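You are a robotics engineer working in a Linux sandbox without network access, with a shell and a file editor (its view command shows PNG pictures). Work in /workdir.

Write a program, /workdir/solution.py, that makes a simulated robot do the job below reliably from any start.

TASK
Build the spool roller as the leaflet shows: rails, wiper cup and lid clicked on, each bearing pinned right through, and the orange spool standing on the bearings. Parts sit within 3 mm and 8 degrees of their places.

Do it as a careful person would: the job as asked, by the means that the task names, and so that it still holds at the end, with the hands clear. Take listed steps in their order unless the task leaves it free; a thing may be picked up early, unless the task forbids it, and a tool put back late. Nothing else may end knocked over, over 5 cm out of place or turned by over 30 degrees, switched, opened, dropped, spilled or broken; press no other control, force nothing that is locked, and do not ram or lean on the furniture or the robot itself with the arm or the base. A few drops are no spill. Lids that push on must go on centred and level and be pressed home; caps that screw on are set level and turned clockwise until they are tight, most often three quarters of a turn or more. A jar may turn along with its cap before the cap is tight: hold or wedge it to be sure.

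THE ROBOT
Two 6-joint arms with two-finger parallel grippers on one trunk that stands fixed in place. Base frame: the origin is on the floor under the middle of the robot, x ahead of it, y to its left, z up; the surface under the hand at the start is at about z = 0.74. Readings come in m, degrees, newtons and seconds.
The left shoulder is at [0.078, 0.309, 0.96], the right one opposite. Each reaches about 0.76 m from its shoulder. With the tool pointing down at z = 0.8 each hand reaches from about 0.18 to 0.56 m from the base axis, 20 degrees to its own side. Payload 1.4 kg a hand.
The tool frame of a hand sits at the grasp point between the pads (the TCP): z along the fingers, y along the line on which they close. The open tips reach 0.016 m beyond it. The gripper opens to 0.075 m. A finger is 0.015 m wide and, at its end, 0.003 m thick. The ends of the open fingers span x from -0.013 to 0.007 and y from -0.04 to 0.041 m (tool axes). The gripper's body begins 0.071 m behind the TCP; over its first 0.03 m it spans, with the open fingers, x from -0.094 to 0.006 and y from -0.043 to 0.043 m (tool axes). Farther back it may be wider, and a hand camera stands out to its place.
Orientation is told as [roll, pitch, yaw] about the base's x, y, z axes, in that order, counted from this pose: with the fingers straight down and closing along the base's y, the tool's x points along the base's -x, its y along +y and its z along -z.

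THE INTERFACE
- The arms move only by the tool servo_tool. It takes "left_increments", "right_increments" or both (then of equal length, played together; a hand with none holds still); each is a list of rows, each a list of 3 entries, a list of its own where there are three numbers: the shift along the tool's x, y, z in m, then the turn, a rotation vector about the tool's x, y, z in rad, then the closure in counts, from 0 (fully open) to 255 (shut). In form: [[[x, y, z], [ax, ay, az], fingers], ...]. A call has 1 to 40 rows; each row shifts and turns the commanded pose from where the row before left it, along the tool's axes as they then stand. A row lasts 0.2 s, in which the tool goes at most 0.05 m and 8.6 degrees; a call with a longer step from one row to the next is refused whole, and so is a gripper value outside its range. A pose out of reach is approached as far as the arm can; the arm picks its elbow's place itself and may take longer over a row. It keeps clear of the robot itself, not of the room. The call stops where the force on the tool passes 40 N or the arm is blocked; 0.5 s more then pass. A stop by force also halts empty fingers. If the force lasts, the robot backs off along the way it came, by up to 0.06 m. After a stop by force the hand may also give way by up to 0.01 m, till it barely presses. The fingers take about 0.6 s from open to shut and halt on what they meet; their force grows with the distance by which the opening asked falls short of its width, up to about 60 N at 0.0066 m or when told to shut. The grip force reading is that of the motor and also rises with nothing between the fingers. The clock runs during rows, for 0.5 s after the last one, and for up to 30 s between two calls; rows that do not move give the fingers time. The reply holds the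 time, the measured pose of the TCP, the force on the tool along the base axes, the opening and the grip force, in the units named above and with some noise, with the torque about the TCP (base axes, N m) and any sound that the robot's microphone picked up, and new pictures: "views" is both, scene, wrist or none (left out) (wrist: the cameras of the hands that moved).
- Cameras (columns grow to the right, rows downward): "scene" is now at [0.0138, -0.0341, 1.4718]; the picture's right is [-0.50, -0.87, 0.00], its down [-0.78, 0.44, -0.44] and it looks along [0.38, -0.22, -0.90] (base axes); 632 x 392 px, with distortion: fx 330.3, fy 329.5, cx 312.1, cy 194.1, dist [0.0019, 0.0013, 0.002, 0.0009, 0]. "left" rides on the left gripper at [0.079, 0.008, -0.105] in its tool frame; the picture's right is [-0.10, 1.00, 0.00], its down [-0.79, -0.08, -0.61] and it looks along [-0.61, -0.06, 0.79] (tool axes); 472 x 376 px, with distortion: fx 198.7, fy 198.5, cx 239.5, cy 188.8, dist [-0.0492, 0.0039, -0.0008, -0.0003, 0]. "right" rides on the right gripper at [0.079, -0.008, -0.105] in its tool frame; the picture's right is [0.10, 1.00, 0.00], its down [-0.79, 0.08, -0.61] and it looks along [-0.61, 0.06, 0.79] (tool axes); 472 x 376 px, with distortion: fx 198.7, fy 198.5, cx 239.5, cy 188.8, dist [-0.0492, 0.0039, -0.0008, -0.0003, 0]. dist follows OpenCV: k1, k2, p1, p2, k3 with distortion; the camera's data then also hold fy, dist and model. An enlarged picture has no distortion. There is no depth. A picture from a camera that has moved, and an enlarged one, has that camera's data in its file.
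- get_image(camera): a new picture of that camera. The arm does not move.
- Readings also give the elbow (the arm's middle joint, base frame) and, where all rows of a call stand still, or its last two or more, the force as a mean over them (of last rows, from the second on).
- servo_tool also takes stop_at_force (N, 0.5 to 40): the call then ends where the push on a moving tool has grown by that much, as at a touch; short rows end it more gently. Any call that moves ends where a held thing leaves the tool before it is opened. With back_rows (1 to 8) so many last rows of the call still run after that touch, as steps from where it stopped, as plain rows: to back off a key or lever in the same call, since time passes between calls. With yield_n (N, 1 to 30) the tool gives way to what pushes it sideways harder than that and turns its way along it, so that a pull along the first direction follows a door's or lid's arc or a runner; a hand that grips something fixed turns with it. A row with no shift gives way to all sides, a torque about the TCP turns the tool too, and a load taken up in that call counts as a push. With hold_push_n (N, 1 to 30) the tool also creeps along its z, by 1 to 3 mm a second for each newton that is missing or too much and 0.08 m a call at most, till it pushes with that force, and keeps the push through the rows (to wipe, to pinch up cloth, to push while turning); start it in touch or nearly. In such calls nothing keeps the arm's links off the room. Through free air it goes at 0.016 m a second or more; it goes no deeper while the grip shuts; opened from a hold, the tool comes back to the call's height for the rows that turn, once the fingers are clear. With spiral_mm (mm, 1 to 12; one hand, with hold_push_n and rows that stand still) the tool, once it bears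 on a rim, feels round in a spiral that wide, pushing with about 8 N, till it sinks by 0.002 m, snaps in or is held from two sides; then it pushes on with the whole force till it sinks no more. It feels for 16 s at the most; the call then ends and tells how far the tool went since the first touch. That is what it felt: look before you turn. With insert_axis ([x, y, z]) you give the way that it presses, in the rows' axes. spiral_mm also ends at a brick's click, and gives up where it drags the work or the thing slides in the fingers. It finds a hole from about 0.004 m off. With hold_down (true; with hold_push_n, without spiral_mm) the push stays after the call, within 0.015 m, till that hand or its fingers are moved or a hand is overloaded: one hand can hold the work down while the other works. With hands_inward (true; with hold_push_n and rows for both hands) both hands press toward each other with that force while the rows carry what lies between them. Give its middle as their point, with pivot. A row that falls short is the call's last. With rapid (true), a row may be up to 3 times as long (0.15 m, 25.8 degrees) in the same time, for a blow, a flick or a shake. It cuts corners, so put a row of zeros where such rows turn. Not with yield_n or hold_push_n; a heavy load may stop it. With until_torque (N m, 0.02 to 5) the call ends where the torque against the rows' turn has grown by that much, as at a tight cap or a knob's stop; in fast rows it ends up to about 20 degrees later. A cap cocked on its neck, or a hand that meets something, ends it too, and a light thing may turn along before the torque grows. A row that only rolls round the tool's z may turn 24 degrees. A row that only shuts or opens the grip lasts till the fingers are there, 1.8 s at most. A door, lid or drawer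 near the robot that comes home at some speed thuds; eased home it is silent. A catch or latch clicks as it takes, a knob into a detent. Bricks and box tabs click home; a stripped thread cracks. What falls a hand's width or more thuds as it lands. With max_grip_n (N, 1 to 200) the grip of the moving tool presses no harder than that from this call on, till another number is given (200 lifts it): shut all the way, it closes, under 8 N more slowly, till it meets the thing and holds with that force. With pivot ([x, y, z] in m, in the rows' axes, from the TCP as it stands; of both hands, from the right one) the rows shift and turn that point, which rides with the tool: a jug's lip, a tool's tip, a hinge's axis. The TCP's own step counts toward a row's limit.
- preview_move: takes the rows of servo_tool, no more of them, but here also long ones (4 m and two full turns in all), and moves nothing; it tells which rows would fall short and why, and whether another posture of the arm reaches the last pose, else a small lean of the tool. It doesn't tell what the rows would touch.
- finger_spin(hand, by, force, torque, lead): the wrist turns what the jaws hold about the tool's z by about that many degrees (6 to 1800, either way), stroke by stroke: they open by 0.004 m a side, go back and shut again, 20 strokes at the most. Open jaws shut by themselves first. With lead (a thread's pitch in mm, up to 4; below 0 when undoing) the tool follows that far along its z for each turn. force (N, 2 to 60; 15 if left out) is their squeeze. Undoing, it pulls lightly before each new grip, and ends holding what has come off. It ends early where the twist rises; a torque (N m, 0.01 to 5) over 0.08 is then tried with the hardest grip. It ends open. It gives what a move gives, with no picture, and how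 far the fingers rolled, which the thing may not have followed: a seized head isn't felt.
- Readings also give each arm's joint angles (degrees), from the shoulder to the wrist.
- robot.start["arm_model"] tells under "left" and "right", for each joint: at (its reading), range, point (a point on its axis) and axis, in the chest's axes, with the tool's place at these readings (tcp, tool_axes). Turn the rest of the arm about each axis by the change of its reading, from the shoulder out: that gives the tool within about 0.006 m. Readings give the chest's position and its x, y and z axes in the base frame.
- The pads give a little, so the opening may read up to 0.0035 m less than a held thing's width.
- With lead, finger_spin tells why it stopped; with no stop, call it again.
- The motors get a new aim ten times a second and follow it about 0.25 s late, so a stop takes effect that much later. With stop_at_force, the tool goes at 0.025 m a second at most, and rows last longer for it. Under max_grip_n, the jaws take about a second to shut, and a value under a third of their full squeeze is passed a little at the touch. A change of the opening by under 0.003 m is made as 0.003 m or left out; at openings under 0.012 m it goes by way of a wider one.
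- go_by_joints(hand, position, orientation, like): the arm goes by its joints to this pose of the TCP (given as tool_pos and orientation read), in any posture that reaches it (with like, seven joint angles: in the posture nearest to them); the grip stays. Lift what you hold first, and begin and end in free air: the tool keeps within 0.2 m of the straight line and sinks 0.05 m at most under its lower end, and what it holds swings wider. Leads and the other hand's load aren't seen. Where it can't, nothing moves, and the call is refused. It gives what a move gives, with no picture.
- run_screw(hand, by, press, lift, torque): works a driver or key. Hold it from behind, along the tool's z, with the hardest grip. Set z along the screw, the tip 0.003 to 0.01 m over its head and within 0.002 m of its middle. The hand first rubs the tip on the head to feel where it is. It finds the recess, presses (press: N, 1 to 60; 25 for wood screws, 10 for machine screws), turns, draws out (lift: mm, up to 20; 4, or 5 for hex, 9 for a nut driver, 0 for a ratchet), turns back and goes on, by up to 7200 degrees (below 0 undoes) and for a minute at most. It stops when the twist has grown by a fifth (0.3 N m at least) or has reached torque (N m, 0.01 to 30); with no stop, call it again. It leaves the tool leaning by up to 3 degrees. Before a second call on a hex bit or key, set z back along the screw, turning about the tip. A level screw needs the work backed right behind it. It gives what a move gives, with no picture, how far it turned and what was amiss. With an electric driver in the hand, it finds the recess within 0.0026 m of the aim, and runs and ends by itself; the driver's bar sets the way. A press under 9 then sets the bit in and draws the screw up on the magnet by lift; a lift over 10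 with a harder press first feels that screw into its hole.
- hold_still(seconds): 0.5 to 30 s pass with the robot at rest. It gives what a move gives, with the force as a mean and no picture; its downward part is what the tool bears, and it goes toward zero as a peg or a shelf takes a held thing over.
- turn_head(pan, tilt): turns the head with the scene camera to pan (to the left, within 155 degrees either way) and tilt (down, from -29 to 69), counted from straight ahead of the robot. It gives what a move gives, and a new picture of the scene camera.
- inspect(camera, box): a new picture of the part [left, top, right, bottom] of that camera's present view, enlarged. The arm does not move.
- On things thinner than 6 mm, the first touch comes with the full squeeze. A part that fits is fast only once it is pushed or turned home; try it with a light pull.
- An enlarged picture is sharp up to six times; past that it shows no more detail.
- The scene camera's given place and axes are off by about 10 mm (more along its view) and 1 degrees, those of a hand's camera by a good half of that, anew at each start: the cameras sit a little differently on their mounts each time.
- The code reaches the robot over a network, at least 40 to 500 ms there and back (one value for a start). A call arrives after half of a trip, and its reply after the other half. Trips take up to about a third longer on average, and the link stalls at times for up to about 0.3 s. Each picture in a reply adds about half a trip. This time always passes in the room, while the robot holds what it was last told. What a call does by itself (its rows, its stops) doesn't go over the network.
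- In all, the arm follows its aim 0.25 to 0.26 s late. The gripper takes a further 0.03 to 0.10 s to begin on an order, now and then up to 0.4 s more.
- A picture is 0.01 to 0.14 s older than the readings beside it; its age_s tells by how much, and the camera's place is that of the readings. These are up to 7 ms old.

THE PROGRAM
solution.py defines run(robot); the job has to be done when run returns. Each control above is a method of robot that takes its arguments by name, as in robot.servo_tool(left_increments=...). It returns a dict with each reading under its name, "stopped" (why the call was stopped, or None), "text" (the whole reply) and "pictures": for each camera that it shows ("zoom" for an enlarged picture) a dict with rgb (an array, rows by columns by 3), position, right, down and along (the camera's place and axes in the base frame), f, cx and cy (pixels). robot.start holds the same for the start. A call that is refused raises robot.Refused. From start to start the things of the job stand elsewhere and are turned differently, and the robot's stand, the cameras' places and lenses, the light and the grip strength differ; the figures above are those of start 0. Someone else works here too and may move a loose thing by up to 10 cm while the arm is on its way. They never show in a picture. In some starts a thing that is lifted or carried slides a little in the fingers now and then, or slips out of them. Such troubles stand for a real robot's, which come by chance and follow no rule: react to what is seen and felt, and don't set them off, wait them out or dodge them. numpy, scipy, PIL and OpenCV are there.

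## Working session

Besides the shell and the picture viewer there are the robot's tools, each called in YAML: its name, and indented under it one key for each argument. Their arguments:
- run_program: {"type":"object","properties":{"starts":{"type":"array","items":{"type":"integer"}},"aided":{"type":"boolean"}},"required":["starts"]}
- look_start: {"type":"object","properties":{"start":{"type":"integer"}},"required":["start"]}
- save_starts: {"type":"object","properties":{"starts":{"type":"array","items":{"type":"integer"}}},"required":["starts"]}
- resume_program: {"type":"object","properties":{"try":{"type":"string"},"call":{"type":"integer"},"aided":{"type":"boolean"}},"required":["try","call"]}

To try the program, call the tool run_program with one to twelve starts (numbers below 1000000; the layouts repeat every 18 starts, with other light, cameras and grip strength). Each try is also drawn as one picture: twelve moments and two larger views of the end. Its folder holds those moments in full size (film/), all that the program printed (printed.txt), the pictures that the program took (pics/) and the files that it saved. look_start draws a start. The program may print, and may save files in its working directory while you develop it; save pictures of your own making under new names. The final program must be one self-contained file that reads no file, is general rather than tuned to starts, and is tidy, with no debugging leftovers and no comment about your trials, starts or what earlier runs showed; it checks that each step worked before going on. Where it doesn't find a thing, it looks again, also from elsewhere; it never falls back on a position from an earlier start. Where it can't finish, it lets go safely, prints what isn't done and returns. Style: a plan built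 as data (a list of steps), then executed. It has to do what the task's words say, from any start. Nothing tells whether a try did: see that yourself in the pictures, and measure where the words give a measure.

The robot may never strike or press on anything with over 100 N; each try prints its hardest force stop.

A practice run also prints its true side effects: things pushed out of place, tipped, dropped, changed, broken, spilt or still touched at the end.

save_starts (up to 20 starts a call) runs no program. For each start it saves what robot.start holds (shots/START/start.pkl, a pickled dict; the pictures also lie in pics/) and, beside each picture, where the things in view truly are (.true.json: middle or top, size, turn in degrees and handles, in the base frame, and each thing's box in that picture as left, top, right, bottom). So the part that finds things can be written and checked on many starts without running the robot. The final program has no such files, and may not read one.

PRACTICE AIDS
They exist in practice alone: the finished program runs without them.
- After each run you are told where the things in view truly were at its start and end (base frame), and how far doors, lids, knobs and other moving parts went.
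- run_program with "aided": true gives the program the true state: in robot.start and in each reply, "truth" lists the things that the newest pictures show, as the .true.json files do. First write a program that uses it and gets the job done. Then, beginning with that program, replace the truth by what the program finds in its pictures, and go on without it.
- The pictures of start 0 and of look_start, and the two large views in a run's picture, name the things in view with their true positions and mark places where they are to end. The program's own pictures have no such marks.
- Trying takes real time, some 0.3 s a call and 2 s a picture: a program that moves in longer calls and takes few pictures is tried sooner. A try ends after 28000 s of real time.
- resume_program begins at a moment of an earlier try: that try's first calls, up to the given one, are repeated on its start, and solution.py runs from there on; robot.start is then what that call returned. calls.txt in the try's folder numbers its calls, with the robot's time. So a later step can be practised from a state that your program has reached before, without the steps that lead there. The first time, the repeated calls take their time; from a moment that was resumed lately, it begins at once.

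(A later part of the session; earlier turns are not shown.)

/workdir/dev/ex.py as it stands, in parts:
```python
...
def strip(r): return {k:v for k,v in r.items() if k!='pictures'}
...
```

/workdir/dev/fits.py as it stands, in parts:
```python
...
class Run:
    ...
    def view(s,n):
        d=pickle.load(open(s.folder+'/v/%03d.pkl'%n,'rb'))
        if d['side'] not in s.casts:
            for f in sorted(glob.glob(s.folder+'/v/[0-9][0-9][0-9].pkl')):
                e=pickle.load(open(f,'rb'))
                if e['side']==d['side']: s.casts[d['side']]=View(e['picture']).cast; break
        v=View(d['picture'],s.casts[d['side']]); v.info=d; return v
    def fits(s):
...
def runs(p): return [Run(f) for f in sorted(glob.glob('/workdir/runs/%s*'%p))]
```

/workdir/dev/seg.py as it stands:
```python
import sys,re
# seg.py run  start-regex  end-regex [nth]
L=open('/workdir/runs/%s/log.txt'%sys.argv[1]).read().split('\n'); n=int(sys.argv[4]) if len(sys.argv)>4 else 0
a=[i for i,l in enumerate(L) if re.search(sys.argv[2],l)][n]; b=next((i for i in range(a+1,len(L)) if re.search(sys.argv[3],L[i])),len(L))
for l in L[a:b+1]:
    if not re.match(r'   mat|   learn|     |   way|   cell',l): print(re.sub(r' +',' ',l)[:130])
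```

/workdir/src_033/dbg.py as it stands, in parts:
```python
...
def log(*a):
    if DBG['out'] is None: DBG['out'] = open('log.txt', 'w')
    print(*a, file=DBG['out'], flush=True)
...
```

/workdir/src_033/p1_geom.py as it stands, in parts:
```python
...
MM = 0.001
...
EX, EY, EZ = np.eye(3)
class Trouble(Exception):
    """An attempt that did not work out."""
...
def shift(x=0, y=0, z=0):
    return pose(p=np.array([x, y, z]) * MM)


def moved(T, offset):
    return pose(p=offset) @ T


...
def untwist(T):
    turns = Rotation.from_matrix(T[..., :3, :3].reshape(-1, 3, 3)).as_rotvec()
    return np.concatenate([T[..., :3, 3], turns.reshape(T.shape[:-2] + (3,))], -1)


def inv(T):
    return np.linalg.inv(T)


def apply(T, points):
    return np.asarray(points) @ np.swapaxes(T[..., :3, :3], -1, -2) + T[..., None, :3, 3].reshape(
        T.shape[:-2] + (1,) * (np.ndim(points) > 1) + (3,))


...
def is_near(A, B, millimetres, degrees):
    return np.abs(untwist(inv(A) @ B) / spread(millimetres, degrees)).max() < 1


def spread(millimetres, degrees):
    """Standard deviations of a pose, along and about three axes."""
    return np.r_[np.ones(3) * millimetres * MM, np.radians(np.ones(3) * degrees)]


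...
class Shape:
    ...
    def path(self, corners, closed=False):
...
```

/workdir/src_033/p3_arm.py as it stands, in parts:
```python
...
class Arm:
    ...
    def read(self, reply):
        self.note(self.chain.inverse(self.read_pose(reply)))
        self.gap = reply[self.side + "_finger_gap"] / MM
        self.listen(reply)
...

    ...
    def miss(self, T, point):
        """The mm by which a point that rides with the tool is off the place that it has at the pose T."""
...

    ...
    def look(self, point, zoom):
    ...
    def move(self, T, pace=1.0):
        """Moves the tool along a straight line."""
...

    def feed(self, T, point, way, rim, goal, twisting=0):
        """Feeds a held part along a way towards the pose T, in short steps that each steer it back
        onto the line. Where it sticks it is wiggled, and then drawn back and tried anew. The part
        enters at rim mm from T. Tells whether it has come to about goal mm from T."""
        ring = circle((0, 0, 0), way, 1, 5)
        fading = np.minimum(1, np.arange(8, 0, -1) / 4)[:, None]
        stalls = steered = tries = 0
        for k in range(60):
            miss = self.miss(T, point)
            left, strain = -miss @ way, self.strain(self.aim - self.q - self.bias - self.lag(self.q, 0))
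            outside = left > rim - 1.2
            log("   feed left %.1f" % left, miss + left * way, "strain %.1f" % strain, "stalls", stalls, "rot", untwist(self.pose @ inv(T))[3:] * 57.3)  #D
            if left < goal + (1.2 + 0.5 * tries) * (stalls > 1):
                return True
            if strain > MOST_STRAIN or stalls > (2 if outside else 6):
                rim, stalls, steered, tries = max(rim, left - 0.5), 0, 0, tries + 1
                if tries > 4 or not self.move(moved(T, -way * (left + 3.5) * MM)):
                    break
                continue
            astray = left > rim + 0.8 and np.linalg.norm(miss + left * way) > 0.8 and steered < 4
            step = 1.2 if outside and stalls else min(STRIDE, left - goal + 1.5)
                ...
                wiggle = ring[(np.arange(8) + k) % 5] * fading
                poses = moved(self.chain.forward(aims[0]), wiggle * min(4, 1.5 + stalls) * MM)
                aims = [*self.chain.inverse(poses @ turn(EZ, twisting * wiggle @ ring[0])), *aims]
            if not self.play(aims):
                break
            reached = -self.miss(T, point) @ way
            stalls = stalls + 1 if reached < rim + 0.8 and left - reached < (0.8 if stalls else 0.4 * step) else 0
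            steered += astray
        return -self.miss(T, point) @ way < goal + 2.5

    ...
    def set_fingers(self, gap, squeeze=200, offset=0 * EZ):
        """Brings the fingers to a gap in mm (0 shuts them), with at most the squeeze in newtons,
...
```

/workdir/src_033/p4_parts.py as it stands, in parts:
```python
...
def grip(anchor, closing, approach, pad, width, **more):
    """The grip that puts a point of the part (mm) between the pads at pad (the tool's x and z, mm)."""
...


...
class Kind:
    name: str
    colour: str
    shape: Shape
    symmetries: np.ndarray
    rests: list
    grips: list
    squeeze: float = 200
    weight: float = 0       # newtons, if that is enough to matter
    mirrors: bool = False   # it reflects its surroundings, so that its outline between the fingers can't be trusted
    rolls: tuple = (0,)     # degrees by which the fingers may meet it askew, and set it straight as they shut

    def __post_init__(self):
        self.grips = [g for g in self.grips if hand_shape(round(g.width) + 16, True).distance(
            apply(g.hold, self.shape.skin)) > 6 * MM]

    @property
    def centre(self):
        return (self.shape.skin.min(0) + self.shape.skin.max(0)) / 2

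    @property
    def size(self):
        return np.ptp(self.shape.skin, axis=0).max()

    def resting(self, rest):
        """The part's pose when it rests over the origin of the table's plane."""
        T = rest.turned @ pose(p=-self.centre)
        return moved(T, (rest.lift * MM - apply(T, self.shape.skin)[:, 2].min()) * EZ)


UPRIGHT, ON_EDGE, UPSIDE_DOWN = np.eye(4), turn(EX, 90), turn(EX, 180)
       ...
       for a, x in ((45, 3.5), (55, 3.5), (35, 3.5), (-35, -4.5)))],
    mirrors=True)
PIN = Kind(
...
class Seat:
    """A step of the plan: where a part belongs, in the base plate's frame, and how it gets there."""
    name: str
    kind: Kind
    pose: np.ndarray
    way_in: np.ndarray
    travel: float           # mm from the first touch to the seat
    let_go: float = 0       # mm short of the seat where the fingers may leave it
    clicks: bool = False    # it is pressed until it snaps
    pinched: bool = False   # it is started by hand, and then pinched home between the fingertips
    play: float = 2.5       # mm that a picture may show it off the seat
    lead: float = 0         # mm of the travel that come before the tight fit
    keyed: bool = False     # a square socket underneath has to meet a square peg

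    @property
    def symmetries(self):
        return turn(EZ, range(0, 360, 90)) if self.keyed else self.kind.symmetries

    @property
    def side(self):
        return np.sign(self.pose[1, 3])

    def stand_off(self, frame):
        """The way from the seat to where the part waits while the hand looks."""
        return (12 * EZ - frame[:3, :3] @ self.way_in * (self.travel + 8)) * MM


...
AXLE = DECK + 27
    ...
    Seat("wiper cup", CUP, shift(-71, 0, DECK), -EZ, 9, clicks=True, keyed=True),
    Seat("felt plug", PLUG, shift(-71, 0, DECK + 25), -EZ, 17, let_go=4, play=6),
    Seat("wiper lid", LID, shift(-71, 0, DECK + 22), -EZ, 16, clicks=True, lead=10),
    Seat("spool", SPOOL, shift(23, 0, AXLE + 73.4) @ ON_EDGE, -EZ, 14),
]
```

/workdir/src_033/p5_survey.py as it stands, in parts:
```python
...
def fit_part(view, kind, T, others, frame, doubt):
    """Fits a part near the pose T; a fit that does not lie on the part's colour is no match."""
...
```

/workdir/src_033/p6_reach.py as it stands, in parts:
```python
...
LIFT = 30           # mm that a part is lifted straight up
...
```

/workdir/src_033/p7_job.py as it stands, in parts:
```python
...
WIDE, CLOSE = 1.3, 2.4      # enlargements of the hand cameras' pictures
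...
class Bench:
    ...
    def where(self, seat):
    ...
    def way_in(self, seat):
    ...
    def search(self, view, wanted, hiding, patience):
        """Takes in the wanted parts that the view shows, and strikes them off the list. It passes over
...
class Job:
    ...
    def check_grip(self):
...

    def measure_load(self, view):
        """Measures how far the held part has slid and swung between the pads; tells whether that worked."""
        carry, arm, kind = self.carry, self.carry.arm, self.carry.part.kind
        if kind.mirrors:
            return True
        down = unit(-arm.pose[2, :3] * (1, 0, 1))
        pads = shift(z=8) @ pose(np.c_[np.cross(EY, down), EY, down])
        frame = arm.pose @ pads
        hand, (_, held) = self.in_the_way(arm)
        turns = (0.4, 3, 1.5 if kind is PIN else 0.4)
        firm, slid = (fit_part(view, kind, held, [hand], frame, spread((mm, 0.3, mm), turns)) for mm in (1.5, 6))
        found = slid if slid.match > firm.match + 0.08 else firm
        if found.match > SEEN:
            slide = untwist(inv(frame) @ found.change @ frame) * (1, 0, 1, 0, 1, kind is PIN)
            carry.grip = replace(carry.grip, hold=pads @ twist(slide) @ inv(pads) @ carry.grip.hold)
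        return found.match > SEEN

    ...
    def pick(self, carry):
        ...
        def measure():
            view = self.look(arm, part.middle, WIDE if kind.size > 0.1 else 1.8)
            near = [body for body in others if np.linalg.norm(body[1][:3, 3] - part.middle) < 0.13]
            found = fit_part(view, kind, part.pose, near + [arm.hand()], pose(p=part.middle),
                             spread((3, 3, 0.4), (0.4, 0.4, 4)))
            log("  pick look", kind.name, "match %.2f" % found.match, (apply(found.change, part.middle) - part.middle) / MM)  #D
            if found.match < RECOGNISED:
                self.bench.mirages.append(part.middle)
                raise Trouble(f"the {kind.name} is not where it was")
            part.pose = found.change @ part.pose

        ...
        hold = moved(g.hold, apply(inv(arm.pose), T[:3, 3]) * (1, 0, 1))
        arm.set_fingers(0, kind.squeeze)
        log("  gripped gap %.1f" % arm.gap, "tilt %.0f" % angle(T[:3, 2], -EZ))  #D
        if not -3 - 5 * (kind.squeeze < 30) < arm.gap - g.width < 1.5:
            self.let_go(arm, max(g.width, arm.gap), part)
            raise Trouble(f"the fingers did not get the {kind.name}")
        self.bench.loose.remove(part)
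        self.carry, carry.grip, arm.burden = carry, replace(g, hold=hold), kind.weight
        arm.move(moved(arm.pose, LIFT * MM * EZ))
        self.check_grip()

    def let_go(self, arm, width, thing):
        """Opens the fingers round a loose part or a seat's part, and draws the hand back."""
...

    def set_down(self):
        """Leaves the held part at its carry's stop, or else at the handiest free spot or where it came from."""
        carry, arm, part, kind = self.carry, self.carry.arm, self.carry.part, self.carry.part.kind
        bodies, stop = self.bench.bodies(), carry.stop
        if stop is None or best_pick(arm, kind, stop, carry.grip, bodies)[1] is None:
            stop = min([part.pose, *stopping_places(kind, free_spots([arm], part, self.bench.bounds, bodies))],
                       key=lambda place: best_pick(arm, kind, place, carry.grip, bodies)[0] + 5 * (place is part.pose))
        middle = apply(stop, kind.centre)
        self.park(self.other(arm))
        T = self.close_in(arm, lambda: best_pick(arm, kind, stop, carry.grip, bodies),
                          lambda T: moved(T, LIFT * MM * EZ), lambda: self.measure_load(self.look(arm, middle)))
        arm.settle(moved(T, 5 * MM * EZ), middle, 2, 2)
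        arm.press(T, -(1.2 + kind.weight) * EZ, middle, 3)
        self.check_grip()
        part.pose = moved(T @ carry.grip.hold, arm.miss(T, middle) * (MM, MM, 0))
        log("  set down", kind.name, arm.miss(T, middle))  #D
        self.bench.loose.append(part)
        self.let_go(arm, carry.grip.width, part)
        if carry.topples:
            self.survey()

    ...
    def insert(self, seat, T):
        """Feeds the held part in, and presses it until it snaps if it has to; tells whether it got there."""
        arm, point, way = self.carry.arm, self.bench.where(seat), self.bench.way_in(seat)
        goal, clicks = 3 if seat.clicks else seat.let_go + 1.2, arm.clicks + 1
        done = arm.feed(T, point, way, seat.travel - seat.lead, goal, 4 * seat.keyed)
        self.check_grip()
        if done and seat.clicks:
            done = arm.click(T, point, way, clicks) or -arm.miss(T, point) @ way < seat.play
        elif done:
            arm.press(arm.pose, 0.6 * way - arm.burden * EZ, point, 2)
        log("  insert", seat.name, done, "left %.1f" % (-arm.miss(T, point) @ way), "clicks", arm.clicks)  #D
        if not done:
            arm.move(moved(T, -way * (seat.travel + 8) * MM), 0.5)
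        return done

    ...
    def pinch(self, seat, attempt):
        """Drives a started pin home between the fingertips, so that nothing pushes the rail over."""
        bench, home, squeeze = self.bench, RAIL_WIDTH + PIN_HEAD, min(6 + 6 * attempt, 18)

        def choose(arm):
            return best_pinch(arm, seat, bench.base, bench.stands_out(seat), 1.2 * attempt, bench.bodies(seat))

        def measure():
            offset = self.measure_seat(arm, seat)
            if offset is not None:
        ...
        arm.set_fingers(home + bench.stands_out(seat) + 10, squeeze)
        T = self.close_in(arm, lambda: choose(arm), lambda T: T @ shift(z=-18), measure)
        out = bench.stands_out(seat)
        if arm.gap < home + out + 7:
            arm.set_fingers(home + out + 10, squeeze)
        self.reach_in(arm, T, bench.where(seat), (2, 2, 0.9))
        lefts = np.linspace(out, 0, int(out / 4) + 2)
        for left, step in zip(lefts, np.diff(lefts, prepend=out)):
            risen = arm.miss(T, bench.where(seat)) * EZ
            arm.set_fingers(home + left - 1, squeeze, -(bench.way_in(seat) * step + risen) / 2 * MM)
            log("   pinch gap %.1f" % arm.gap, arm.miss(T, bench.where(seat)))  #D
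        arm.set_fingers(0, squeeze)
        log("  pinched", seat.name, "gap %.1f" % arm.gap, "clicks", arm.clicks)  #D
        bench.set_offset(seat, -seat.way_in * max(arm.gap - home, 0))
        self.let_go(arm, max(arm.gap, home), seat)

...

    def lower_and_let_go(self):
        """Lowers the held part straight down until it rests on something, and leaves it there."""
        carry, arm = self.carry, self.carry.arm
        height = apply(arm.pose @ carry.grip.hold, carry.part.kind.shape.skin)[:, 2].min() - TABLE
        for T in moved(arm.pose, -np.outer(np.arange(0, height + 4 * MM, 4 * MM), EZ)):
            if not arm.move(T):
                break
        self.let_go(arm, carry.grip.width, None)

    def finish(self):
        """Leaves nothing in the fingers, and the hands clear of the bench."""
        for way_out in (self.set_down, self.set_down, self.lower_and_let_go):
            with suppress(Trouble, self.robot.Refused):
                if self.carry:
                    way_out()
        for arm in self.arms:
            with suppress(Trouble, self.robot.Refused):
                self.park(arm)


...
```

View /tmp/m.png

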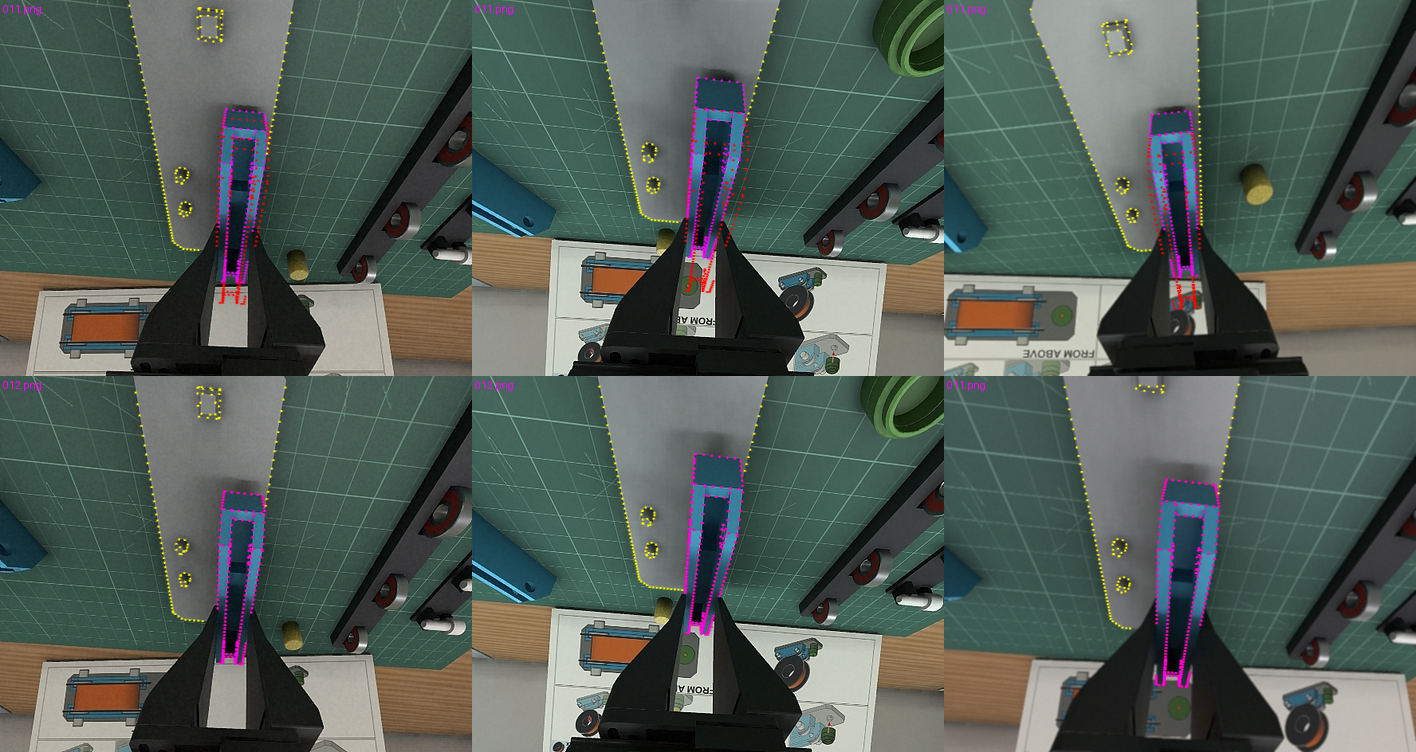

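```bash
cd /workdir && python3 dev/seg.py 034_start272 "== felt plug" "== wiper lid" | grep -vE "mat |learn|way rise|colour|settle" | cut -c1-120 | head -90
```

```text
== felt plug t 748.1 call 505
 plan left cost 3.7 [607.39 33.1 752.49] stop None
 view 63 left felt plug t 765.0 call 509
 fit match 0.78 n 68 surprise 0.0 [ 0. -0.51 0.01 0.01 -0. -0. ]
 pick look plug match 0.78 [ 0. -0.51 0.01]
 gripped gap 14.5 tilt 40
 view 64 left felt plug t 779.5 call 517
 fit match 0.70 n 45 surprise 0.1 [ 0.11 -0.09 -0.13 0.05 -0.23 0. ]
 fit match 0.74 n 45 surprise 0.1 [ 0.73 -0.07 -0.44 0.04 0.34 0. ]
 fit match 0.76 n 1062 surprise 0.1 [-0.15 0.56 0. 0. -0. -0.34]
 view 65 left felt plug t 782.8 call 521
 fit match 0.71 n 133 surprise 0.9 [ 0.52 -0.1 0.08 0.07 -2.31 0.01]
 fit match 0.71 n 133 surprise 0.7 [ 0.75 -0.09 -0.01 0.07 -2.32 0.01]
 fit match 0.74 n 1953 surprise 1.3 [-0.84 -0.11 0.37 0.03 -0.11 0.01]
 feed left 18.9 [-0.61 0.21 0. ] strain 3.5 stalls 0 rot [-1.57 -1.4 -0.42]
 feed left 15.8 [-0.5 -0.09 0. ] strain 2.9 stalls 0 rot [-0.78 -0.52 -0.53]
 feed left 15.2 [ 0.89 0.22 -0. ] strain 5.0 stalls 1 rot [-0.27 -0.31 -0.18]
 feed left 11.7 [ 1.84 -0.4 -0. ] strain 5.0 stalls 0 rot [-0.34 -0.39 -0.04]
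 feed left 11.3 [ 1.87 -0.33 -0. ] strain 7.3 stalls 1 rot [-0.14 -0.17 0.02]
 feed left 9.5 [ 1.87 -0.44 -0. ] strain 7.1 stalls 0 rot [-0.07 -0.09 -0.04]
 feed left 8.9 [ 1.71 -0.41 -0. ] strain 9.0 stalls 1 rot [-0.07 -0.09 -0.11]
 feed left 8.7 [ 1.61 -0.15 -0. ] strain 9.7 stalls 2 rot [-0.4 -0.46 0.18]
 feed left 8.8 [ 1.21 -0.88 -0. ] strain 10.3 stalls 3 rot [ 0.16 -0.31 0.42]
 feed left 9.4 [ 1.22 -1.13 -0. ] strain 11.4 stalls 4 rot [-0.21 -0.24 0.02]
 feed left 10.2 [ 1.19 -0.95 -0. ] strain 12.6 stalls 5 rot [-0.47 -0.54 0.1 ]
 feed left 12.2 [ 1.24 -1.03 -0. ] strain 2.1 stalls 0 rot [-0.15 -0.29 -0.12]
 feed left 12.9 [ 1.61 -0.84 -0. ] strain 3.0 stalls 1 rot [-0.09 -0.35 -0.01]
 feed left 14.1 [ 0.44 -1.31 0. ] strain 6.0 stalls 2 rot [-0.31 0.12 -0.12]
 feed left 13.8 [ 0.87 -1.18 -0. ] strain 8.2 stalls 3 rot [-0.52 -0.23 -0.03]
 feed left 12.8 [ 1.31 -1. -0. ] strain 7.9 stalls 0 rot [-0.4 -0.34 -0.07]
 feed left 12.0 [ 0.94 -0.71 -0. ] strain 9.6 stalls 1 rot [-0.46 -0.41 -0.1 ]
 feed left 11.4 [ 1.16 -0.69 -0. ] strain 9.8 stalls 2 rot [-0.26 -0.06 0.24]
 feed left 11.7 [ 1.5 -0.3 -0. ] strain 10.8 stalls 3 rot [-0.08 -0.1 0.26]
 feed left 10.6 [ 1.94 -0.06 -0. ] strain 10.8 stalls 0 rot [ 0.11 -0.12 0.25]
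 feed left 9.7 [ 1.77 0.13 -0. ] strain 12.6 stalls 1 rot [-0.02 -0.27 0.27]
 feed left 14.1 [ 1.93 -0.06 -0. ] strain 1.8 stalls 0 rot [-0.02 -0.27 0.25]
 feed left 15.2 [ 0.5 0.69 -0. ] strain 2.9 stalls 1 rot [-0.14 -0.17 0.31]
 feed left 14.9 [ 0.7 0.84 -0. ] strain 5.2 stalls 2 rot [-0.02 -0.15 0.31]
 feed left 14.9 [-0.76 0.32 0. ] strain 7.4 stalls 3 rot [-0.06 0.28 0. ]
 feed left 12.7 [ 0.98 -1.84 -0. ] strain 5.4 stalls 0 rot [-0.18 0.14 -0.34]
 feed left 10.4 [ 0.85 -1.59 -0. ] strain 5.7 stalls 0 rot [-0.45 -0.15 -0.27]
 feed left 9.0 [ 1.23 -0.58 -0. ] strain 6.9 stalls 0 rot [-0.4 -0.33 -0.04]
 feed left 8.9 [ 1.44 -0.3 -0. ] strain 9.4 stalls 1 rot [-0.34 -0.39 0.04]
 feed left 7.3 [ 1.51 -0.67 -0. ] strain 8.8 stalls 0 rot [-0.07 -0.09 0.08]
 feed left 6.2 [ 1.2 -0.56 -0. ] strain 10.3 stalls 0 rot [-0.07 -0.09 0.08]
 feed left 5.3 [ 1.22 -0.6 -0. ] strain 12.0 stalls 1 rot [-0.2 -0.24 0.06]
 feed left 8.1 [ 1.17 -0.67 -0. ] strain 1.4 stalls 0 rot [-0.32 -0.13 -0.1 ]
 feed left 7.6 [ 1.39 -0.27 -0. ] strain 3.2 stalls 1 rot [-0.26 -0.19 0.05]
 feed left 9.4 [ 1.45 -0.16 -0. ] strain 7.2 stalls 2 rot [-0.27 -0.19 0.16]
 feed left 10.4 [ 2. 0.16 -0. ] strain 9.0 stalls 3 rot [-0.15 -0.29 0.25]
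 feed left 10.5 [ 1.21 -0.6 -0. ] strain 9.6 stalls 4 rot [-0.07 -0.09 -0.12]
 feed left 11.0 [ 1.19 -0.46 -0. ] strain 10.5 stalls 5 rot [-0.34 -0.39 -0.02]
 feed left 10.8 [ 1.23 -0.41 -0. ] strain 10.9 stalls 6 rot [-0.28 -0.45 0.34]
 feed left 11.2 [ 1.22 -0.46 -0. ] strain 11.8 stalls 7 rot [-0.03 -0.4 0.16]
 feed left 15.9 [-3.35 3.07 0. ] strain 2.2 stalls 0 rot [ 0.64 0.46 -0. ]
 feed left 16.1 [-2.64 2.85 0. ] strain 2.6 stalls 1 rot [0.63 0.33 0.05]
 feed left 16.6 [ 0.32 -1.38 0. ] strain 2.5 stalls 2 rot [-0.26 -0.07 0.1 ]
 feed left 15.1 [-0.46 -1.06 0. ] strain 2.1 stalls 0 rot [-0.39 -0.09 0.06]
 feed left 15.0 [-0.47 -1.08 0. ] strain 4.6 stalls 1 rot [-0.39 -0.09 0.04]
 feed left 12.6 [ 0.98 -1.48 -0. ] strain 5.1 stalls 0 rot [ 0.05 -0.07 -0.19]
 feed left 11.5 [ 0.91 -1.3 -0. ] strain 6.8 stalls 0 rot [-0.01 -0.14 -0.12]
 feed left 10.0 [ 0.96 -1.31 -0. ] strain 8.0 stalls 0 rot [-0.21 -0.37 -0.1 ]
 feed left 9.1 [ 1.01 -0.97 -0. ] strain 9.7 stalls 1 rot [-0.39 -0.21 0.1 ]
 feed left 6.4 [ 0.79 -0.91 -0. ] strain 8.1 stalls 0 rot [-0.32 -0.13 0.02]
 feed left 6.2 [ 0.8 -0.87 -0. ] strain 10.3 stalls 1 rot [-0.32 -0.13 0.05]
 feed left 3.9 [ 1.04 -0.44 -0. ] strain 9.2 stalls 0 rot [-0.01 -0.02 0.05]
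 insert felt plug True left 4.3 clicks 0
 view 66 left felt plug t 871.8 call 576
 fit match 0.76 n 1297 surprise 0.0 [-0.08 0.15 0. 0. -0. -0.07]
 fit match 0.80 n 55 surprise 0.9 [ 0.82 0.5 0.26 0.78 1.03 -0. ]
 seated? felt plug match 0.80 [0.82 0.5 0.27]
== wiper lid t 871.8 call 576
```

```bash
cd /workdir && cat > dev/nfeeds.py <<'E'
import sys,glob,re,collections
D=collections.defaultdict(list)
for run in sys.argv[1:]:
  for f in sorted(glob.glob('/workdir/runs/%s_*/log.txt'%run)):
    s=f.split('start')[1][:3]; n=0; mx=0
    for l in open(f):
        if m:=re.search(r'feed left.*strain (\S+)',l): n+=1; mx=max(mx,float(m[1]))
        if m:=re.search(r'insert (.*?)(\w+) (True|False) left (\S+)',l): D[m[2]].append((n,s,m[3][0],float(m[4]),mx)); n=mx=0
for k,v in D.items():
    v.sort(reverse=True); print('%-8s n %d med %d | '%(k,len(v),v[len(v)//2][0]),' '.join('%d(%s%s %.0f)'%x[:4] for x in v[:6]),'| left max %.1f'%max(x[3] for x in v),'False:',[x[1] for x in v if x[2]=='F'])
E
python3 dev/nfeeds.py 034; grep -h "key " runs/034*/log.txt | tr '\n' ';'
```

```text
rail     n 24 med 6 |  22(280T 0) 21(269T -0) 16(270T 0) 11(279T -1) 10(275T 1) 9(283T -0) | left max 1.6 False: []
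bearing  n 48 med 7 |  40(272T 14) 15(270T 16) 13(275T 15) 13(258T 15) 10(269T 15) 9(286T 12) | left max 16.4 False: []
pin      n 48 med 15 |  43(258T 8) 38(274T 12) 30(283T 10) 26(269T 11) 24(270T 10) 23(272T 10) | left max 12.3 False: []
cup      n 12 med 7 |  10(284T 1) 10(279T 2) 10(275T 1) 10(258T 2) 8(274T 0) 7(286T 2) | left max 1.9 False: []
plug     n 12 med 9 |  52(272T 4) 11(280T 2) 10(285T 2) 9(286T 3) 9(279T 4) 9(275T 4) | left max 6.1 False: []
lid      n 12 med 13 |  44(275T 1) 34(283T 0) 21(272T 1) 15(269T -0) 13(286T -1) 13(280T -0) | left max 0.9 False: []
spool    n 12 med 10 |  55(285T 4) 14(286T -1) 12(283T -1) 12(258T -1) 11(280T -2) 11(279T -0) | left max 3.6 False: []
  key 84.6 support 0.79;  key 74.6 support 0.61;  key 40.5 support 0.76;  key 26.9 support 0.80;  key 70.3 support 0.81;  key 21.8 support 0.83;  key 33.4 support 0.80;  key 34.9 support 0.78;  key -1.9 support 0.81;  key 34.1 support 0.77;  key 80.8 support 0.80;  key 23.2 support 0.81;
```

```bash
cd /workdir && python3 dev/seg.py 034_start285 "== spool" "END" | grep -vE "mat |learn|way rise|colour" | sed 's/ rot.*//; s/feed left //' | cut -c1-100 | tr '\n' ';' | cut -c1-4200; echo; echo; python3 dev/seg.py 034_start286 "== spool" "END" | grep -E "feed|insert" | sed 's/ rot.*//; s/feed left //' | tr '\n' ';'
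```

```text
== spool t 906.7 call 524; plan right cost 1.1 [ 490.96 -261.99 815.95] stop None; view 71 right spool t 915.5 call 527; fit match 0.83 n 477 surprise 0.7 [ 0.57 -0.35 -0.19 -0.26 0. -0.04]; pick look spool match 0.83 [ 0.57 -0.35 -0.19]; settle [ 0.37 -0.96 -1.87]; settle [ 0.08 -0.9 -2.05]; settle [ 1.16 -0.9 0.82]; settle [ 0.55 -0.12 0.22]; gripped gap 43.9 tilt 5; view 72 right spool t 929.4 call 536; fit match 0.80 n 565 surprise 1.2 [ 0.65 -0.17 -0.92 -0.08 0.46 -0.19]; fit match 0.81 n 564 surprise 0.6 [ 0.73 -0.17 -0.91 -0.08 0.38 -0.18]; fit match 0.76 n 472 surprise 0.0 [-0.05 0.27 -0. -0. -0. -0.1 ]; settle [-0.8 -1.36 -0.56]; settle [-0.8 -0.66 -1.26]; view 73 right spool t 933.8 call 540; fit match 0.83 n 564 surprise 0.6 [ 0.09 -0.21 -0.17 -0.05 0.04 -0.13]; fit match 0.83 n 566 surprise 0.6 [ 0.51 -0.2 0.01 -0.05 -0.57 -0.13]; fit match 0.75 n 569 surprise 0.2 [-0.24 0.15 -0.28 0.01 0. 0.02]; 19.9 [1.42 1.38 0. ] strain 2.2 stalls 0; 20.7 [1.86 0.79 0. ] strain 3.0 stalls 0; 18.2 [0.61 0.11 0. ] strain 2.2 stalls 0; 13.8 [-0.87 0.13 -0. ] strain 2.6 stalls 0; 12.1 [-1.16 0.2 -0. ] strain 1.7 stalls 0; 8.6 [-0.84 -0.86 -0. ] strain 3.0 stalls 0; 6.3 [0.41 0.25 0. ] strain 2.5 stalls 0; 4.8 [0.84 0.68 0. ] strain 1.7 stalls 0; 4.9 [1.01 0.69 0. ] strain 2.2 stalls 1; 4.6 [1.64 0.74 0. ] strain 4.5 stalls 2; 3.7 [1.21 0.04 0. ] strain 6.0 stalls 0; 3.9 [1.57 0.45 0. ] strain 8.7 stalls 1; 3.8 [1.39 0.19 0. ] strain 9.1 stalls 2; 4.0 [1.41 0.83 0. ] strain 9.8 stalls 3; 3.9 [1.06 0.89 0. ] strain 10.2 stalls 4; 3.7 [0.56 0.75 0. ] strain 10.3 stalls 5; 3.8 [0.55 0.48 0. ] strain 10.8 stalls 6; 3.9 [0.5 0.53 0. ] strain 11.2 stalls 7; 5.4 [-0.9 -1.09 -0. ] strain 2.3 stalls 0; 6.0 [ 0.07 -0.6 0. ] strain 4.3 stalls 1; 4.4 [ 1.68 -0.09 0. ] strain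 5.8 stalls 0; 3.9 [1.28 0.31 0. ] strain 7.5 stalls 1; 4.1 [1.22 0.51 0. ] strain 8.0 stalls 2; 4.3 [1.23 1.31 0. ] strain 8.7 stalls 3; 4.0 [0.63 1.24 0. ] strain 8.7 stalls 4; 4.0 [0.51 1.49 0. ] strain 9.1 stalls 5; 4.2 [0.29 1.32 0. ] strain 9.6 stalls 6; 4.0 [0.27 1.38 0. ] strain 10.0 stalls 7; 7.1 [-0.18 0.72 -0. ] strain 2.5 stalls 0; 8.0 [0.31 1.12 0. ] strain 4.4 stalls 1; 4.3 [0.79 1.18 0. ] strain 3.6 stalls 0; 4.3 [0.7 1.22 0. ] strain 5.8 stalls 1; 4.5 [0.26 0.46 0. ] strain 8.1 stalls 2; 4.5 [1.11 0.32 0. ] strain 8.7 stalls 3; 4.3 [ 1.12 -0.09 0. ] strain 9.0 stalls 4; 4.0 [ 0.46 -0.54 0. ] strain 9.0 stalls 5; 4.3 [ 0.91 -1.62 0. ] strain 10.0 stalls 6; 4.1 [ 1.35 -0.95 0. ] strain 10.5 stalls 7; 6.6 [ 0.58 -1.56 0. ] strain 1.9 stalls 0; 6.8 [ 0.48 -1.48 0. ] strain 4.5 stalls 1; 5.0 [ 2.78 -0.38 0. ] strain 6.1 stalls 0; 4.6 [ 1.47 -0.03 0. ] strain 7.8 stalls 1; 4.4 [ 0.78 -0.03 0. ] strain 7.9 stalls 2; 4.7 [1.2 2. 0. ] strain 8.6 stalls 3; 4.1 [1.02 2.2 0. ] strain 8.8 stalls 4; 4.7 [-0.04 1.15 -0. ] strain 9.2 stalls 5; 4.5 [-0.39 1.25 -0. ] strain 9.2 stalls 6; 5.0 [-0.62 0.12 -0. ] strain 9.6 stalls 7; 6.5 [-0.57 -0.34 -0. ] strain 1.2 stalls 0; 6.5 [-0.25 -0.21 -0. ] strain 2.8 stalls 1; 7.4 [2.31 1.15 0. ] strain 6.6 stalls 2; 4.7 [1.28 0.84 0. ] strain 6.5 stalls 0; 4.5 [0.95 0.51 0. ] strain 8.6 stalls 1; 4.8 [0.99 0.26 0. ] strain 9.3 stalls 2; 4.2 [0.88 1.14 0. ] strain 9.4 stalls 3; insert spool True left 3.6 clicks 0; view 74 right spool t 1042.6 call 598; fit match 0.73 n 529 surprise 0.0 [ 0.07 0.01 -0. 0. -0. 0.26]; fit match 0.79 n 627 surprise 0.6 [ 0.32 0.64 -0.96 0.18 0.12 -0.1 ]; seated? spool match 0.79 [ 0.32 0.64 -0.96];END 0 left; t 1054.0 calls 600 cpu 71 strains [3.28 5.94 7.66 9.86];


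 17.5 [-0.47 -0.33 -0. ] strain 2.1 stalls 0; 18.4 [ 2.24 -0.75 -0. ] strain 4.2 stalls 0; 16.5 [ 0.7 -2.5 -0. ] strain 4.9 stalls 0; 16.7 [ 0.6 -2.4 -0. ] strain 6.1 stalls 0; 16.6 [ 0.21 -1.36 -0. ] strain 6.4 stalls 0; 20.2 [0.58 0.02 0. ] strain 7.9 stalls 0; 20.9 [2.04 1.33 0. ] strain 10.5 stalls 0; 14.8 [-0.13 -0.8 -0. ] strain 8.2 stalls 0; 15.9 [-0.23 1.69 0. ] strain 9.6 stalls 0; 9.9 [-1.34 0.7 0. ] strain 6.3 stalls 0; 6.2 [-1.21 0.58 0. ] strain 4.9 stalls 0; 4.4 [-0.69 1.14 0. ] strain 4.9 stalls 0; 3.0 [-0.47 1.37 0. ] strain 5.6 stalls 0; 0.4 [-0.5 1.05 0. ] strain 5.3 stalls 0; insert spool True left -1.1 clicks 0;
```

```bash
cd /workdir && cat > dev/ft.py <<'E'
import sys,re
# compact feed traces: run start name
f='/workdir/runs/%s_start%s/log.txt'%tuple(sys.argv[1:3]); buf=[]
for l in open(f):
    if m:=re.search(r'feed left (\S+) \[(.*?)\] strain (\S+) stalls (\d+)',l):
        v=[float(x) for x in m[2].split()]; v=[x for x in v if x!=0][:2]
        buf.append('%s(%s)s%.0f%s'%(m[1],','.join('%.1f'%x for x in v),float(m[3]),'*'*min(1,int(m[4]))))
    if 'insert' in l:
        if re.search(sys.argv[3],l) and len(buf)>=int(sys.argv[4] if len(sys.argv)>4 else 0): print(sys.argv[2],l.strip(),':',' '.join(buf))
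        buf=[]
E
python3 dev/ft.py 034 275 lid; python3 dev/ft.py 034 283 lid; python3 dev/ft.py 034 272 bearing 20; python3 dev/ft.py 034 258 pin 30;  python3 dev/ft.py 034 274 pin 30; python3 dev/ft.py 034 280 rail 20; python3 dev/ft.py 034 269 rail 20
```

```text
275 insert wiper lid True left 0.9 clicks 1 : 20.6(0.9,0.2)s2 18.9(1.1,0.4)s2 17.3(-0.5,-0.6)s2 16.3(-0.5,0.9)s1 15.8(-0.1,0.9)s1 15.0(-0.5,0.4)s1 13.3(0.4,0.0)s1 12.3(-0.3,0.6)s2 10.2(-0.2,0.8)s3 7.6(0.1,0.1)s3 6.1(0.5,0.6)s4 6.0(0.4,0.6)s6* 6.1(0.5,0.6)s7* 5.9(-0.3,0.9)s8* 7.3(-0.8,0.2)s2 7.4(-0.8,0.2)s2 7.4(-0.3,-0.0)s2 7.0(0.1,0.3)s4 6.2(1.4,2.3)s6* 6.2(1.4,1.8)s8* 6.1(0.8,1.6)s9* 8.8(-0.5,-0.7)s2 10.2(0.7,1.1)s2 10.0(0.3,1.5)s2 10.1(-0.3,1.6)s3 10.3(-0.4,0.6)s3 9.1(-0.2,0.4)s4 9.5(0.2,0.8)s7 7.5(0.9,1.1)s8 6.1(0.3,0.6)s9 6.0(0.7,0.6)s11* 5.9(0.4,0.8)s12* 5.9(0.2,0.6)s12* 10.0(-0.3,-0.1)s2 9.7(0.4,0.7)s2 9.9(0.7,1.1)s3 10.5(0.1,0.8)s3 10.6(0.4,0.8)s4 10.2(0.6,1.0)s4 7.7(-0.3,-0.1)s4 7.2(0.3,0.4)s6 5.6(-0.5,-0.1)s6 5.3(-0.5,-0.0)s8* 1.7(-0.4,-0.5)s5
283 insert wiper lid True left 0.3 clicks 1 : 17.3(0.3,0.0)s4 11.7(-1.6,0.2)s2 13.1(-1.0,0.9)s2 11.2(-1.0,0.5)s1 10.7(-1.1,0.3)s1 11.5(-0.4,0.8)s0 9.5(-0.2,0.9)s1 8.1(1.1)s2 8.6(-0.1,0.1)s5 6.3(0.3,0.5)s5 6.0(0.4,0.7)s7* 5.7(0.4,0.6)s8* 6.1(0.5,0.7)s8* 9.2(-1.1,-0.1)s3 9.4(0.5,1.2)s3 9.4(0.5,1.2)s3 9.0(0.1,0.6)s3 8.1(0.3,0.6)s4 7.9(0.0,0.9)s6 7.7(0.0,0.9)s6 6.3(-0.8,0.2)s7 6.0(0.3,1.2)s9* 6.2(0.8,0.6)s10* 6.2(1.0,0.7)s11* 10.7(0.7,0.1)s2 9.6(1.9,1.6)s3 9.5(1.6,1.4)s4 9.2(-0.0,0.4)s3 8.9(0.3,0.0)s4 9.2(0.3,0.9)s6 7.7(-0.2,0.5)s5 5.7(-0.6,0.3)s6 5.1(-0.6,-0.1)s7* 1.5(-0.4,-0.4)s5
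272 insert near left bearing True left 13.7 clicks 0 : 26.4(0.0,0.5)s3 24.6(0.0,-0.4)s3 23.7(0.6,-1.2)s4* 23.5(0.6,-1.5)s6* 23.3(1.4,-1.2)s7* 26.8(-0.5,-1.2)s3 24.6(-1.6,-0.1)s3 23.9(-1.0,-0.5)s2* 23.7(0.6,-1.9)s2* 23.7(1.6,-1.9)s3* 23.9(0.2,-0.7)s3 23.7(0.2,-0.6)s4* 22.0(-1.8,1.1)s4 24.2(-0.5,-0.4)s8* 24.4(1.2,-1.3)s8* 23.7(1.3,-2.5)s8* 28.1(-1.6,0.6)s4 31.3(0.1,-0.9)s3 31.5(-0.6,-0.3)s3 29.4(-0.8,-0.2)s3 29.3(-0.1,-0.9)s5 30.9(0.1,-0.7)s7 30.9(0.7,-0.9)s10 28.8(-0.1,-0.5)s8 26.6(-0.1,-0.5)s8 26.2(0.7,-1.2)s10 24.1(0.7,-0.8)s11 23.2(0.7,-0.6)s13* 26.9(-0.0,-0.7)s3 26.7(-0.2,-0.3)s3 24.2(-1.0,0.4)s3 23.9(-0.2,-0.3)s4* 25.8(1.7,-1.8)s7 23.8(1.1,-1.6)s6 25.0(1.0,-0.3)s9* 20.9(-0.5,1.4)s6 21.5(0.7,0.1)s9* 16.7(-1.5,0.7)s4 17.2(0.4,-0.3)s7* 13.8(0.5,-0.2)s6
258 insert far right pin True left 7.7 clicks 0 : 27.5(-0.2,0.1)s4 28.6(-0.1,-2.3)s7 28.2(0.1,-1.1)s6 27.9(0.0,-1.1)s7 27.8(-0.1,-1.6)s7 27.7(-0.4,-1.4)s7 25.1(0.8,0.8)s7 22.5(-0.1,0.6)s7 20.3(0.5,0.7)s7 19.9(0.3,1.2)s9* 19.3(0.9,0.3)s9* 18.9(0.7,0.2)s9* 18.3(0.8,0.2)s9* 17.8(0.9,0.4)s9* 17.6(0.8,0.6)s9* 17.0(0.8,0.1)s9* 18.4(1.5)s2 18.4(1.4,0.2)s5* 18.5(1.1,0.2)s7* 18.7(0.7,0.2)s8* 18.9(1.5,0.7)s9* 19.0(0.7,0.4)s9* 18.8(0.5,0.5)s10* 18.7(0.9,0.5)s10* 29.0(1.7,-0.3)s3 29.7(-1.1,-2.8)s4 29.5(-2.9,-2.7)s7 29.8(-1.3,-0.9)s7 28.8(0.4,1.2)s5 29.0(1.4,2.3)s3 27.6(1.0,2.6)s4 25.3(0.6,2.4)s4 23.6(-0.2,0.6)s5 20.8(0.5,-0.1)s4 19.9(0.5,-0.0)s5* 19.4(1.0,0.1)s7* 17.4(0.8,0.2)s7 13.3(0.5,0.6)s6 12.9(0.4,0.2)s8* 12.7(0.4,0.3)s8* 11.5(1.0,0.5)s7 11.0(0.8,0.2)s9* 9.6(0.7,0.3)s8
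274 insert far right pin True left 12.3 clicks 0 : 27.1(-0.5,-3.3)s3 30.8(4.1,0.0)s12 29.0(1.4,0.0)s11 29.0(0.8,1.1)s11 28.3(0.1,0.9)s12 27.1(-1.5,-0.0)s10 25.1(0.3,-0.8)s11 21.1(0.2,0.2)s10 20.1(-0.5,-0.7)s10* 19.2(-0.6,-0.9)s9 18.1(-0.5,-0.7)s10 16.0(-0.6,-0.4)s10 14.7(-0.4,-0.8)s10 14.0(-0.5,-0.4)s11* 12.4(-0.3,-0.4)s10 12.3(-0.6,-0.7)s12* 11.9(-0.5,-0.2)s11* 11.8(-0.7,-0.2)s11* 10.7(-0.7,-0.1)s11 10.8(-0.6,-0.2)s12* 13.1(-0.3,0.3)s1 13.3(0.4,0.6)s4* 13.3(-0.3,-0.7)s6* 13.4(0.3,0.5)s8* 13.0(0.1,0.3)s8* 13.0(-0.1,0.3)s8* 12.9(0.0,0.2)s9* 13.1(-0.2,0.2)s9* 18.2(-0.1,-0.6)s3 18.2(-0.2,-0.0)s3* 18.2(0.2,0.4)s4* 18.2(0.3,0.1)s6* 16.9(0.3,0.1)s8 15.5(-0.6,0.5)s9 15.4(-0.6,-0.0)s11* 12.8(0.1,0.1)s9 12.0(-0.5,0.4)s10* 11.9(-0.3,0.3)s11*
280 insert right rail True left 0.5 clicks 0 : 12.5(0.6,1.9)s3 13.6(1.5,1.7)s4 12.2(1.2,0.1)s4 10.0(0.1,-1.4)s4 9.9(0.0,-1.4)s5 10.4(1.6,-0.7)s7 9.0(0.9,-0.4)s8 8.7(1.0,-0.1)s9* 8.9(2.5,0.8)s10* 8.9(2.4,0.8)s12* 9.6(1.0,-0.6)s1 9.1(1.1,-1.0)s3* 10.0(0.8,-1.5)s5 9.8(0.8,-1.6)s6 10.0(0.7,-1.4)s7 9.7(0.6,-1.2)s8 9.4(0.5,-0.9)s10* 8.5(0.0,1.1)s8 7.9(-0.1,1.2)s9* 4.6(-1.1,0.4)s6 4.1(-0.8,0.3)s8* 1.2(-1.0,1.1)s5
269 insert right rail True left -0.2 clicks 1 : 9.3(-2.0,-0.6)s3 9.6(-1.0,0.0)s5* 9.0(1.3,-0.3)s7* 10.0(1.8,0.3)s9 8.4(0.9,-0.8)s8 8.6(1.0,-0.7)s11* 8.4(1.6,-0.4)s11* 8.9(1.2,-0.8)s12* 13.6(0.4,-1.7)s1 13.4(0.3,-1.5)s2 13.5(0.3,-1.5)s3 13.7(0.6,-1.3)s4 14.1(2.6,-0.4)s5 13.8(2.4,-0.4)s7 11.6(0.7,-0.3)s7 11.9(0.8,-0.0)s9 10.2(0.2,0.4)s9 9.6(0.7,0.5)s11* 5.8(-0.3,-0.0)s8 5.7(-0.4,0.2)s9* 0.8(-0.9,0.2)s6
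```

```bash
cd /workdir && python3 - <<'E'
def sub(p, a, b):
    s=open(p).read(); assert s.count(a)==1, (p, a, s.count(a)); open(p,'w').write(s.replace(a,b))
J,P,A='src/p7_job.py','src/p4_parts.py','src/p3_arm.py'
# gentler pinch
sub(J,"""            risen = arm.miss(T, bench.where(seat)) * EZ
            arm.set_fingers(home + left - 1, squeeze, -(bench.way_in(seat) * step + risen) / 2 * MM)
            log("   pinch gap %.1f" % arm.gap, arm.miss(T, bench.where(seat)))  #D
        arm.set_fingers(0, squeeze)
""","""            following = -0.6 * step * bench.way_in(seat) - 0.5 * arm.miss(T, bench.where(seat)) * EZ
            arm.set_fingers(home + left - 1, squeeze if left > 2.5 else squeeze / 2, following * MM)
            log("   pinch gap %.1f" % arm.gap, arm.miss(T, bench.where(seat)))  #D
        arm.set_fingers(0, squeeze / 2)
""")
sub(J,'''"""Drives a started pin home between the fingertips, so that nothing pushes the rail over."""''',
 '''"""Drives a started pin home between the fingertips, so that nothing pushes the rail over. The hand
        follows the outer finger, and the squeeze is eased before the pin's head meets the rail."""''')
# leaning bearings
sub(P,"""    rolls: tuple = (0,) ""","""    wobble: float = 0.4     # degrees by which it may lean where it rests
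    rolls: tuple = (0,) """)
sub(P,"    mirrors=True)","    mirrors=True, wobble=2.5)")
sub(J,"spread((3, 3, 0.4), (0.4, 0.4, 4)))","spread((3, 3, 0.4), (kind.wobble, kind.wobble, 4)))")
# look after the lift
sub(J,"""    def measure_load(self, view):""","""    def measure_load(self, view, sunk=6):""")
sub(J,"""        firm, slid = (fit_part(view, kind, held, [hand], frame, spread((mm, 0.3, mm), turns)) for mm in (1.5, 6))
""","""        firm, slid = (fit_part(view, kind, held, [hand], frame, spread(slides, turns))
                      for slides in ((1.5, 0.3, 1.5), (6, 0.3, sunk)))
""")
sub(J,"""        arm.move(moved(arm.pose, LIFT * MM * EZ))
        self.check_grip()

""","""        self.lift()

    def lift(self):
        \"\"\"Lifts the part that was just taken, and puts it back if it has slid far in the fingers.\"\"\"
        carry, arm, hold = self.carry, self.carry.arm, self.carry.grip.hold
        arm.move(moved(arm.pose, LIFT * MM * EZ))
        self.measure_load(arm.look(apply(arm.pose @ hold, carry.part.kind.centre), WIDE), LIFT / 2)
        self.check_grip()
        log("  lifted", carry.part.kind.name, (carry.grip.hold - hold)[:3, 3] / MM)  #D
        if not is_near(carry.grip.hold, hold, 10, 360):
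            self.lower_and_let_go()
            raise Trouble(f"the {carry.part.kind.name} has slid in the fingers")

""")
# landing
sub(A,"def feed(self, T, point, way, rim, goal, twisting=0):","def feed(self, T, point, way, rim, goal, slack, twisting):")
sub(A,"""enters at rim mm from T. Tells whether it has come to about goal mm from T.\"\"\"""",
 """enters at rim mm from T. Tells whether it has come to goal mm from T, or sticks within slack of that.\"\"\"""")
sub(A,"goal + (1.2 + 0.5 * tries) * (stalls > 1)","goal + (slack + 0.5 * tries) * (stalls > 1)")
sub(A,"return -self.miss(T, point) @ way < goal + 2.5","return -self.miss(T, point) @ way < goal + slack + 1.3")
sub(J,"goal, 4 * seat.keyed)","goal, seat.slack, 4 * seat.keyed)")
sub(P,"""    clicks: bool = False ""","""    slack: float = 1.2      # mm more that they may leave it short if it sticks
    clicks: bool = False """)
sub(P,"let_go=4, play=6)","let_go=4, slack=5, play=6)")
sub(P,"shift(23, 0, AXLE + 73.4) @ ON_EDGE, -EZ, 14)","shift(23, 0, AXLE + 72.6) @ ON_EDGE, -EZ, 15, slack=6, play=2)")
# move lower_and_let_go next to let_go
s=open(J).read(); i=s.index("    def lower_and_let_go"); j=s.index("    def finish"); blk=s[i:j]; s=s[:i]+s[j:]
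s=s.replace("    def set_down(self):",blk+"    def set_down(self):"); open(J,'w').write(s)
E
grep -n "def is_near" -A4 src/p1_geom.py; python3 build.py lib; cat > /tmp/tl.py <<'E'
import sys; sys.path.insert(0,'/workdir/dev')
from fits import *
import collections
D=collections.defaultdict(list)
for r in runs('034')+runs('032_start266'):
    firm=None; seen=set()
    for d in r.fits():
        if d['what']=='firm': firm=d
        if d['what']=='pick': fresh=True
        if d['what']=='slid' and fresh and d['kind']:
            fresh=False
            v=r.view(d['n']); v.T=d['T']; doubt=d['doubt'].copy(); doubt[2]=.015
            f=fit_part(v,d['kind'],d['bodies'][0][1],d['others'],d['frame'],doubt)
            x=untwist(inv(d['frame'])@f.change@d['frame'])/spread(1,1)
            if f.match>firm['match']+0.08 and np.hypot(x[0],x[2])>3: print(r.name,d['kind'].name,d['n'],'firm %.2f old %.2f new %.2f'%(firm['match'],d['match'],f.match),x,flush=True)
E
timeout 560 python3 /tmp/tl.py
```

```text
83:def is_near(A, B, millimetres, degrees):
84-    return np.abs(untwist(inv(A) @ B) / spread(millimetres, degrees)).max() < 1
85-
86-
87-def spread(millimetres, degrees):
258 rail 11 firm 0.38 old 0.88 new 0.88 [-0.12 -0.12 20.3  -0.09  0.54 -0.14]
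269 rail 11 firm 0.40 old 0.89 new 0.89 [ 1.28 -0.17 26.83  0.38  0.24 -0.  ]
274 lid 69 firm 0.73 old 0.82 new 0.82 [-2.19 -0.07  2.09 -0.01 -0.71  0.  ]
279 rail 11 firm 0.43 old 0.87 new 0.88 [ 0.34 -0.13 22.8  -0.06  0.42  0.08]
284 lid 70 firm 0.69 old 0.79 new 0.79 [-1.37 -0.06  3.    0.01 -1.42 -0.  ]
286 lid 68 firm 0.63 old 0.81 new 0.81 [-2.91 -0.09  3.    0.   -1.51  0.01]
266 rail 11 firm 0.17 old 0.83 new 0.82 [-0.01 -0.15 21.85  0.03 -1.27  0.34]
```

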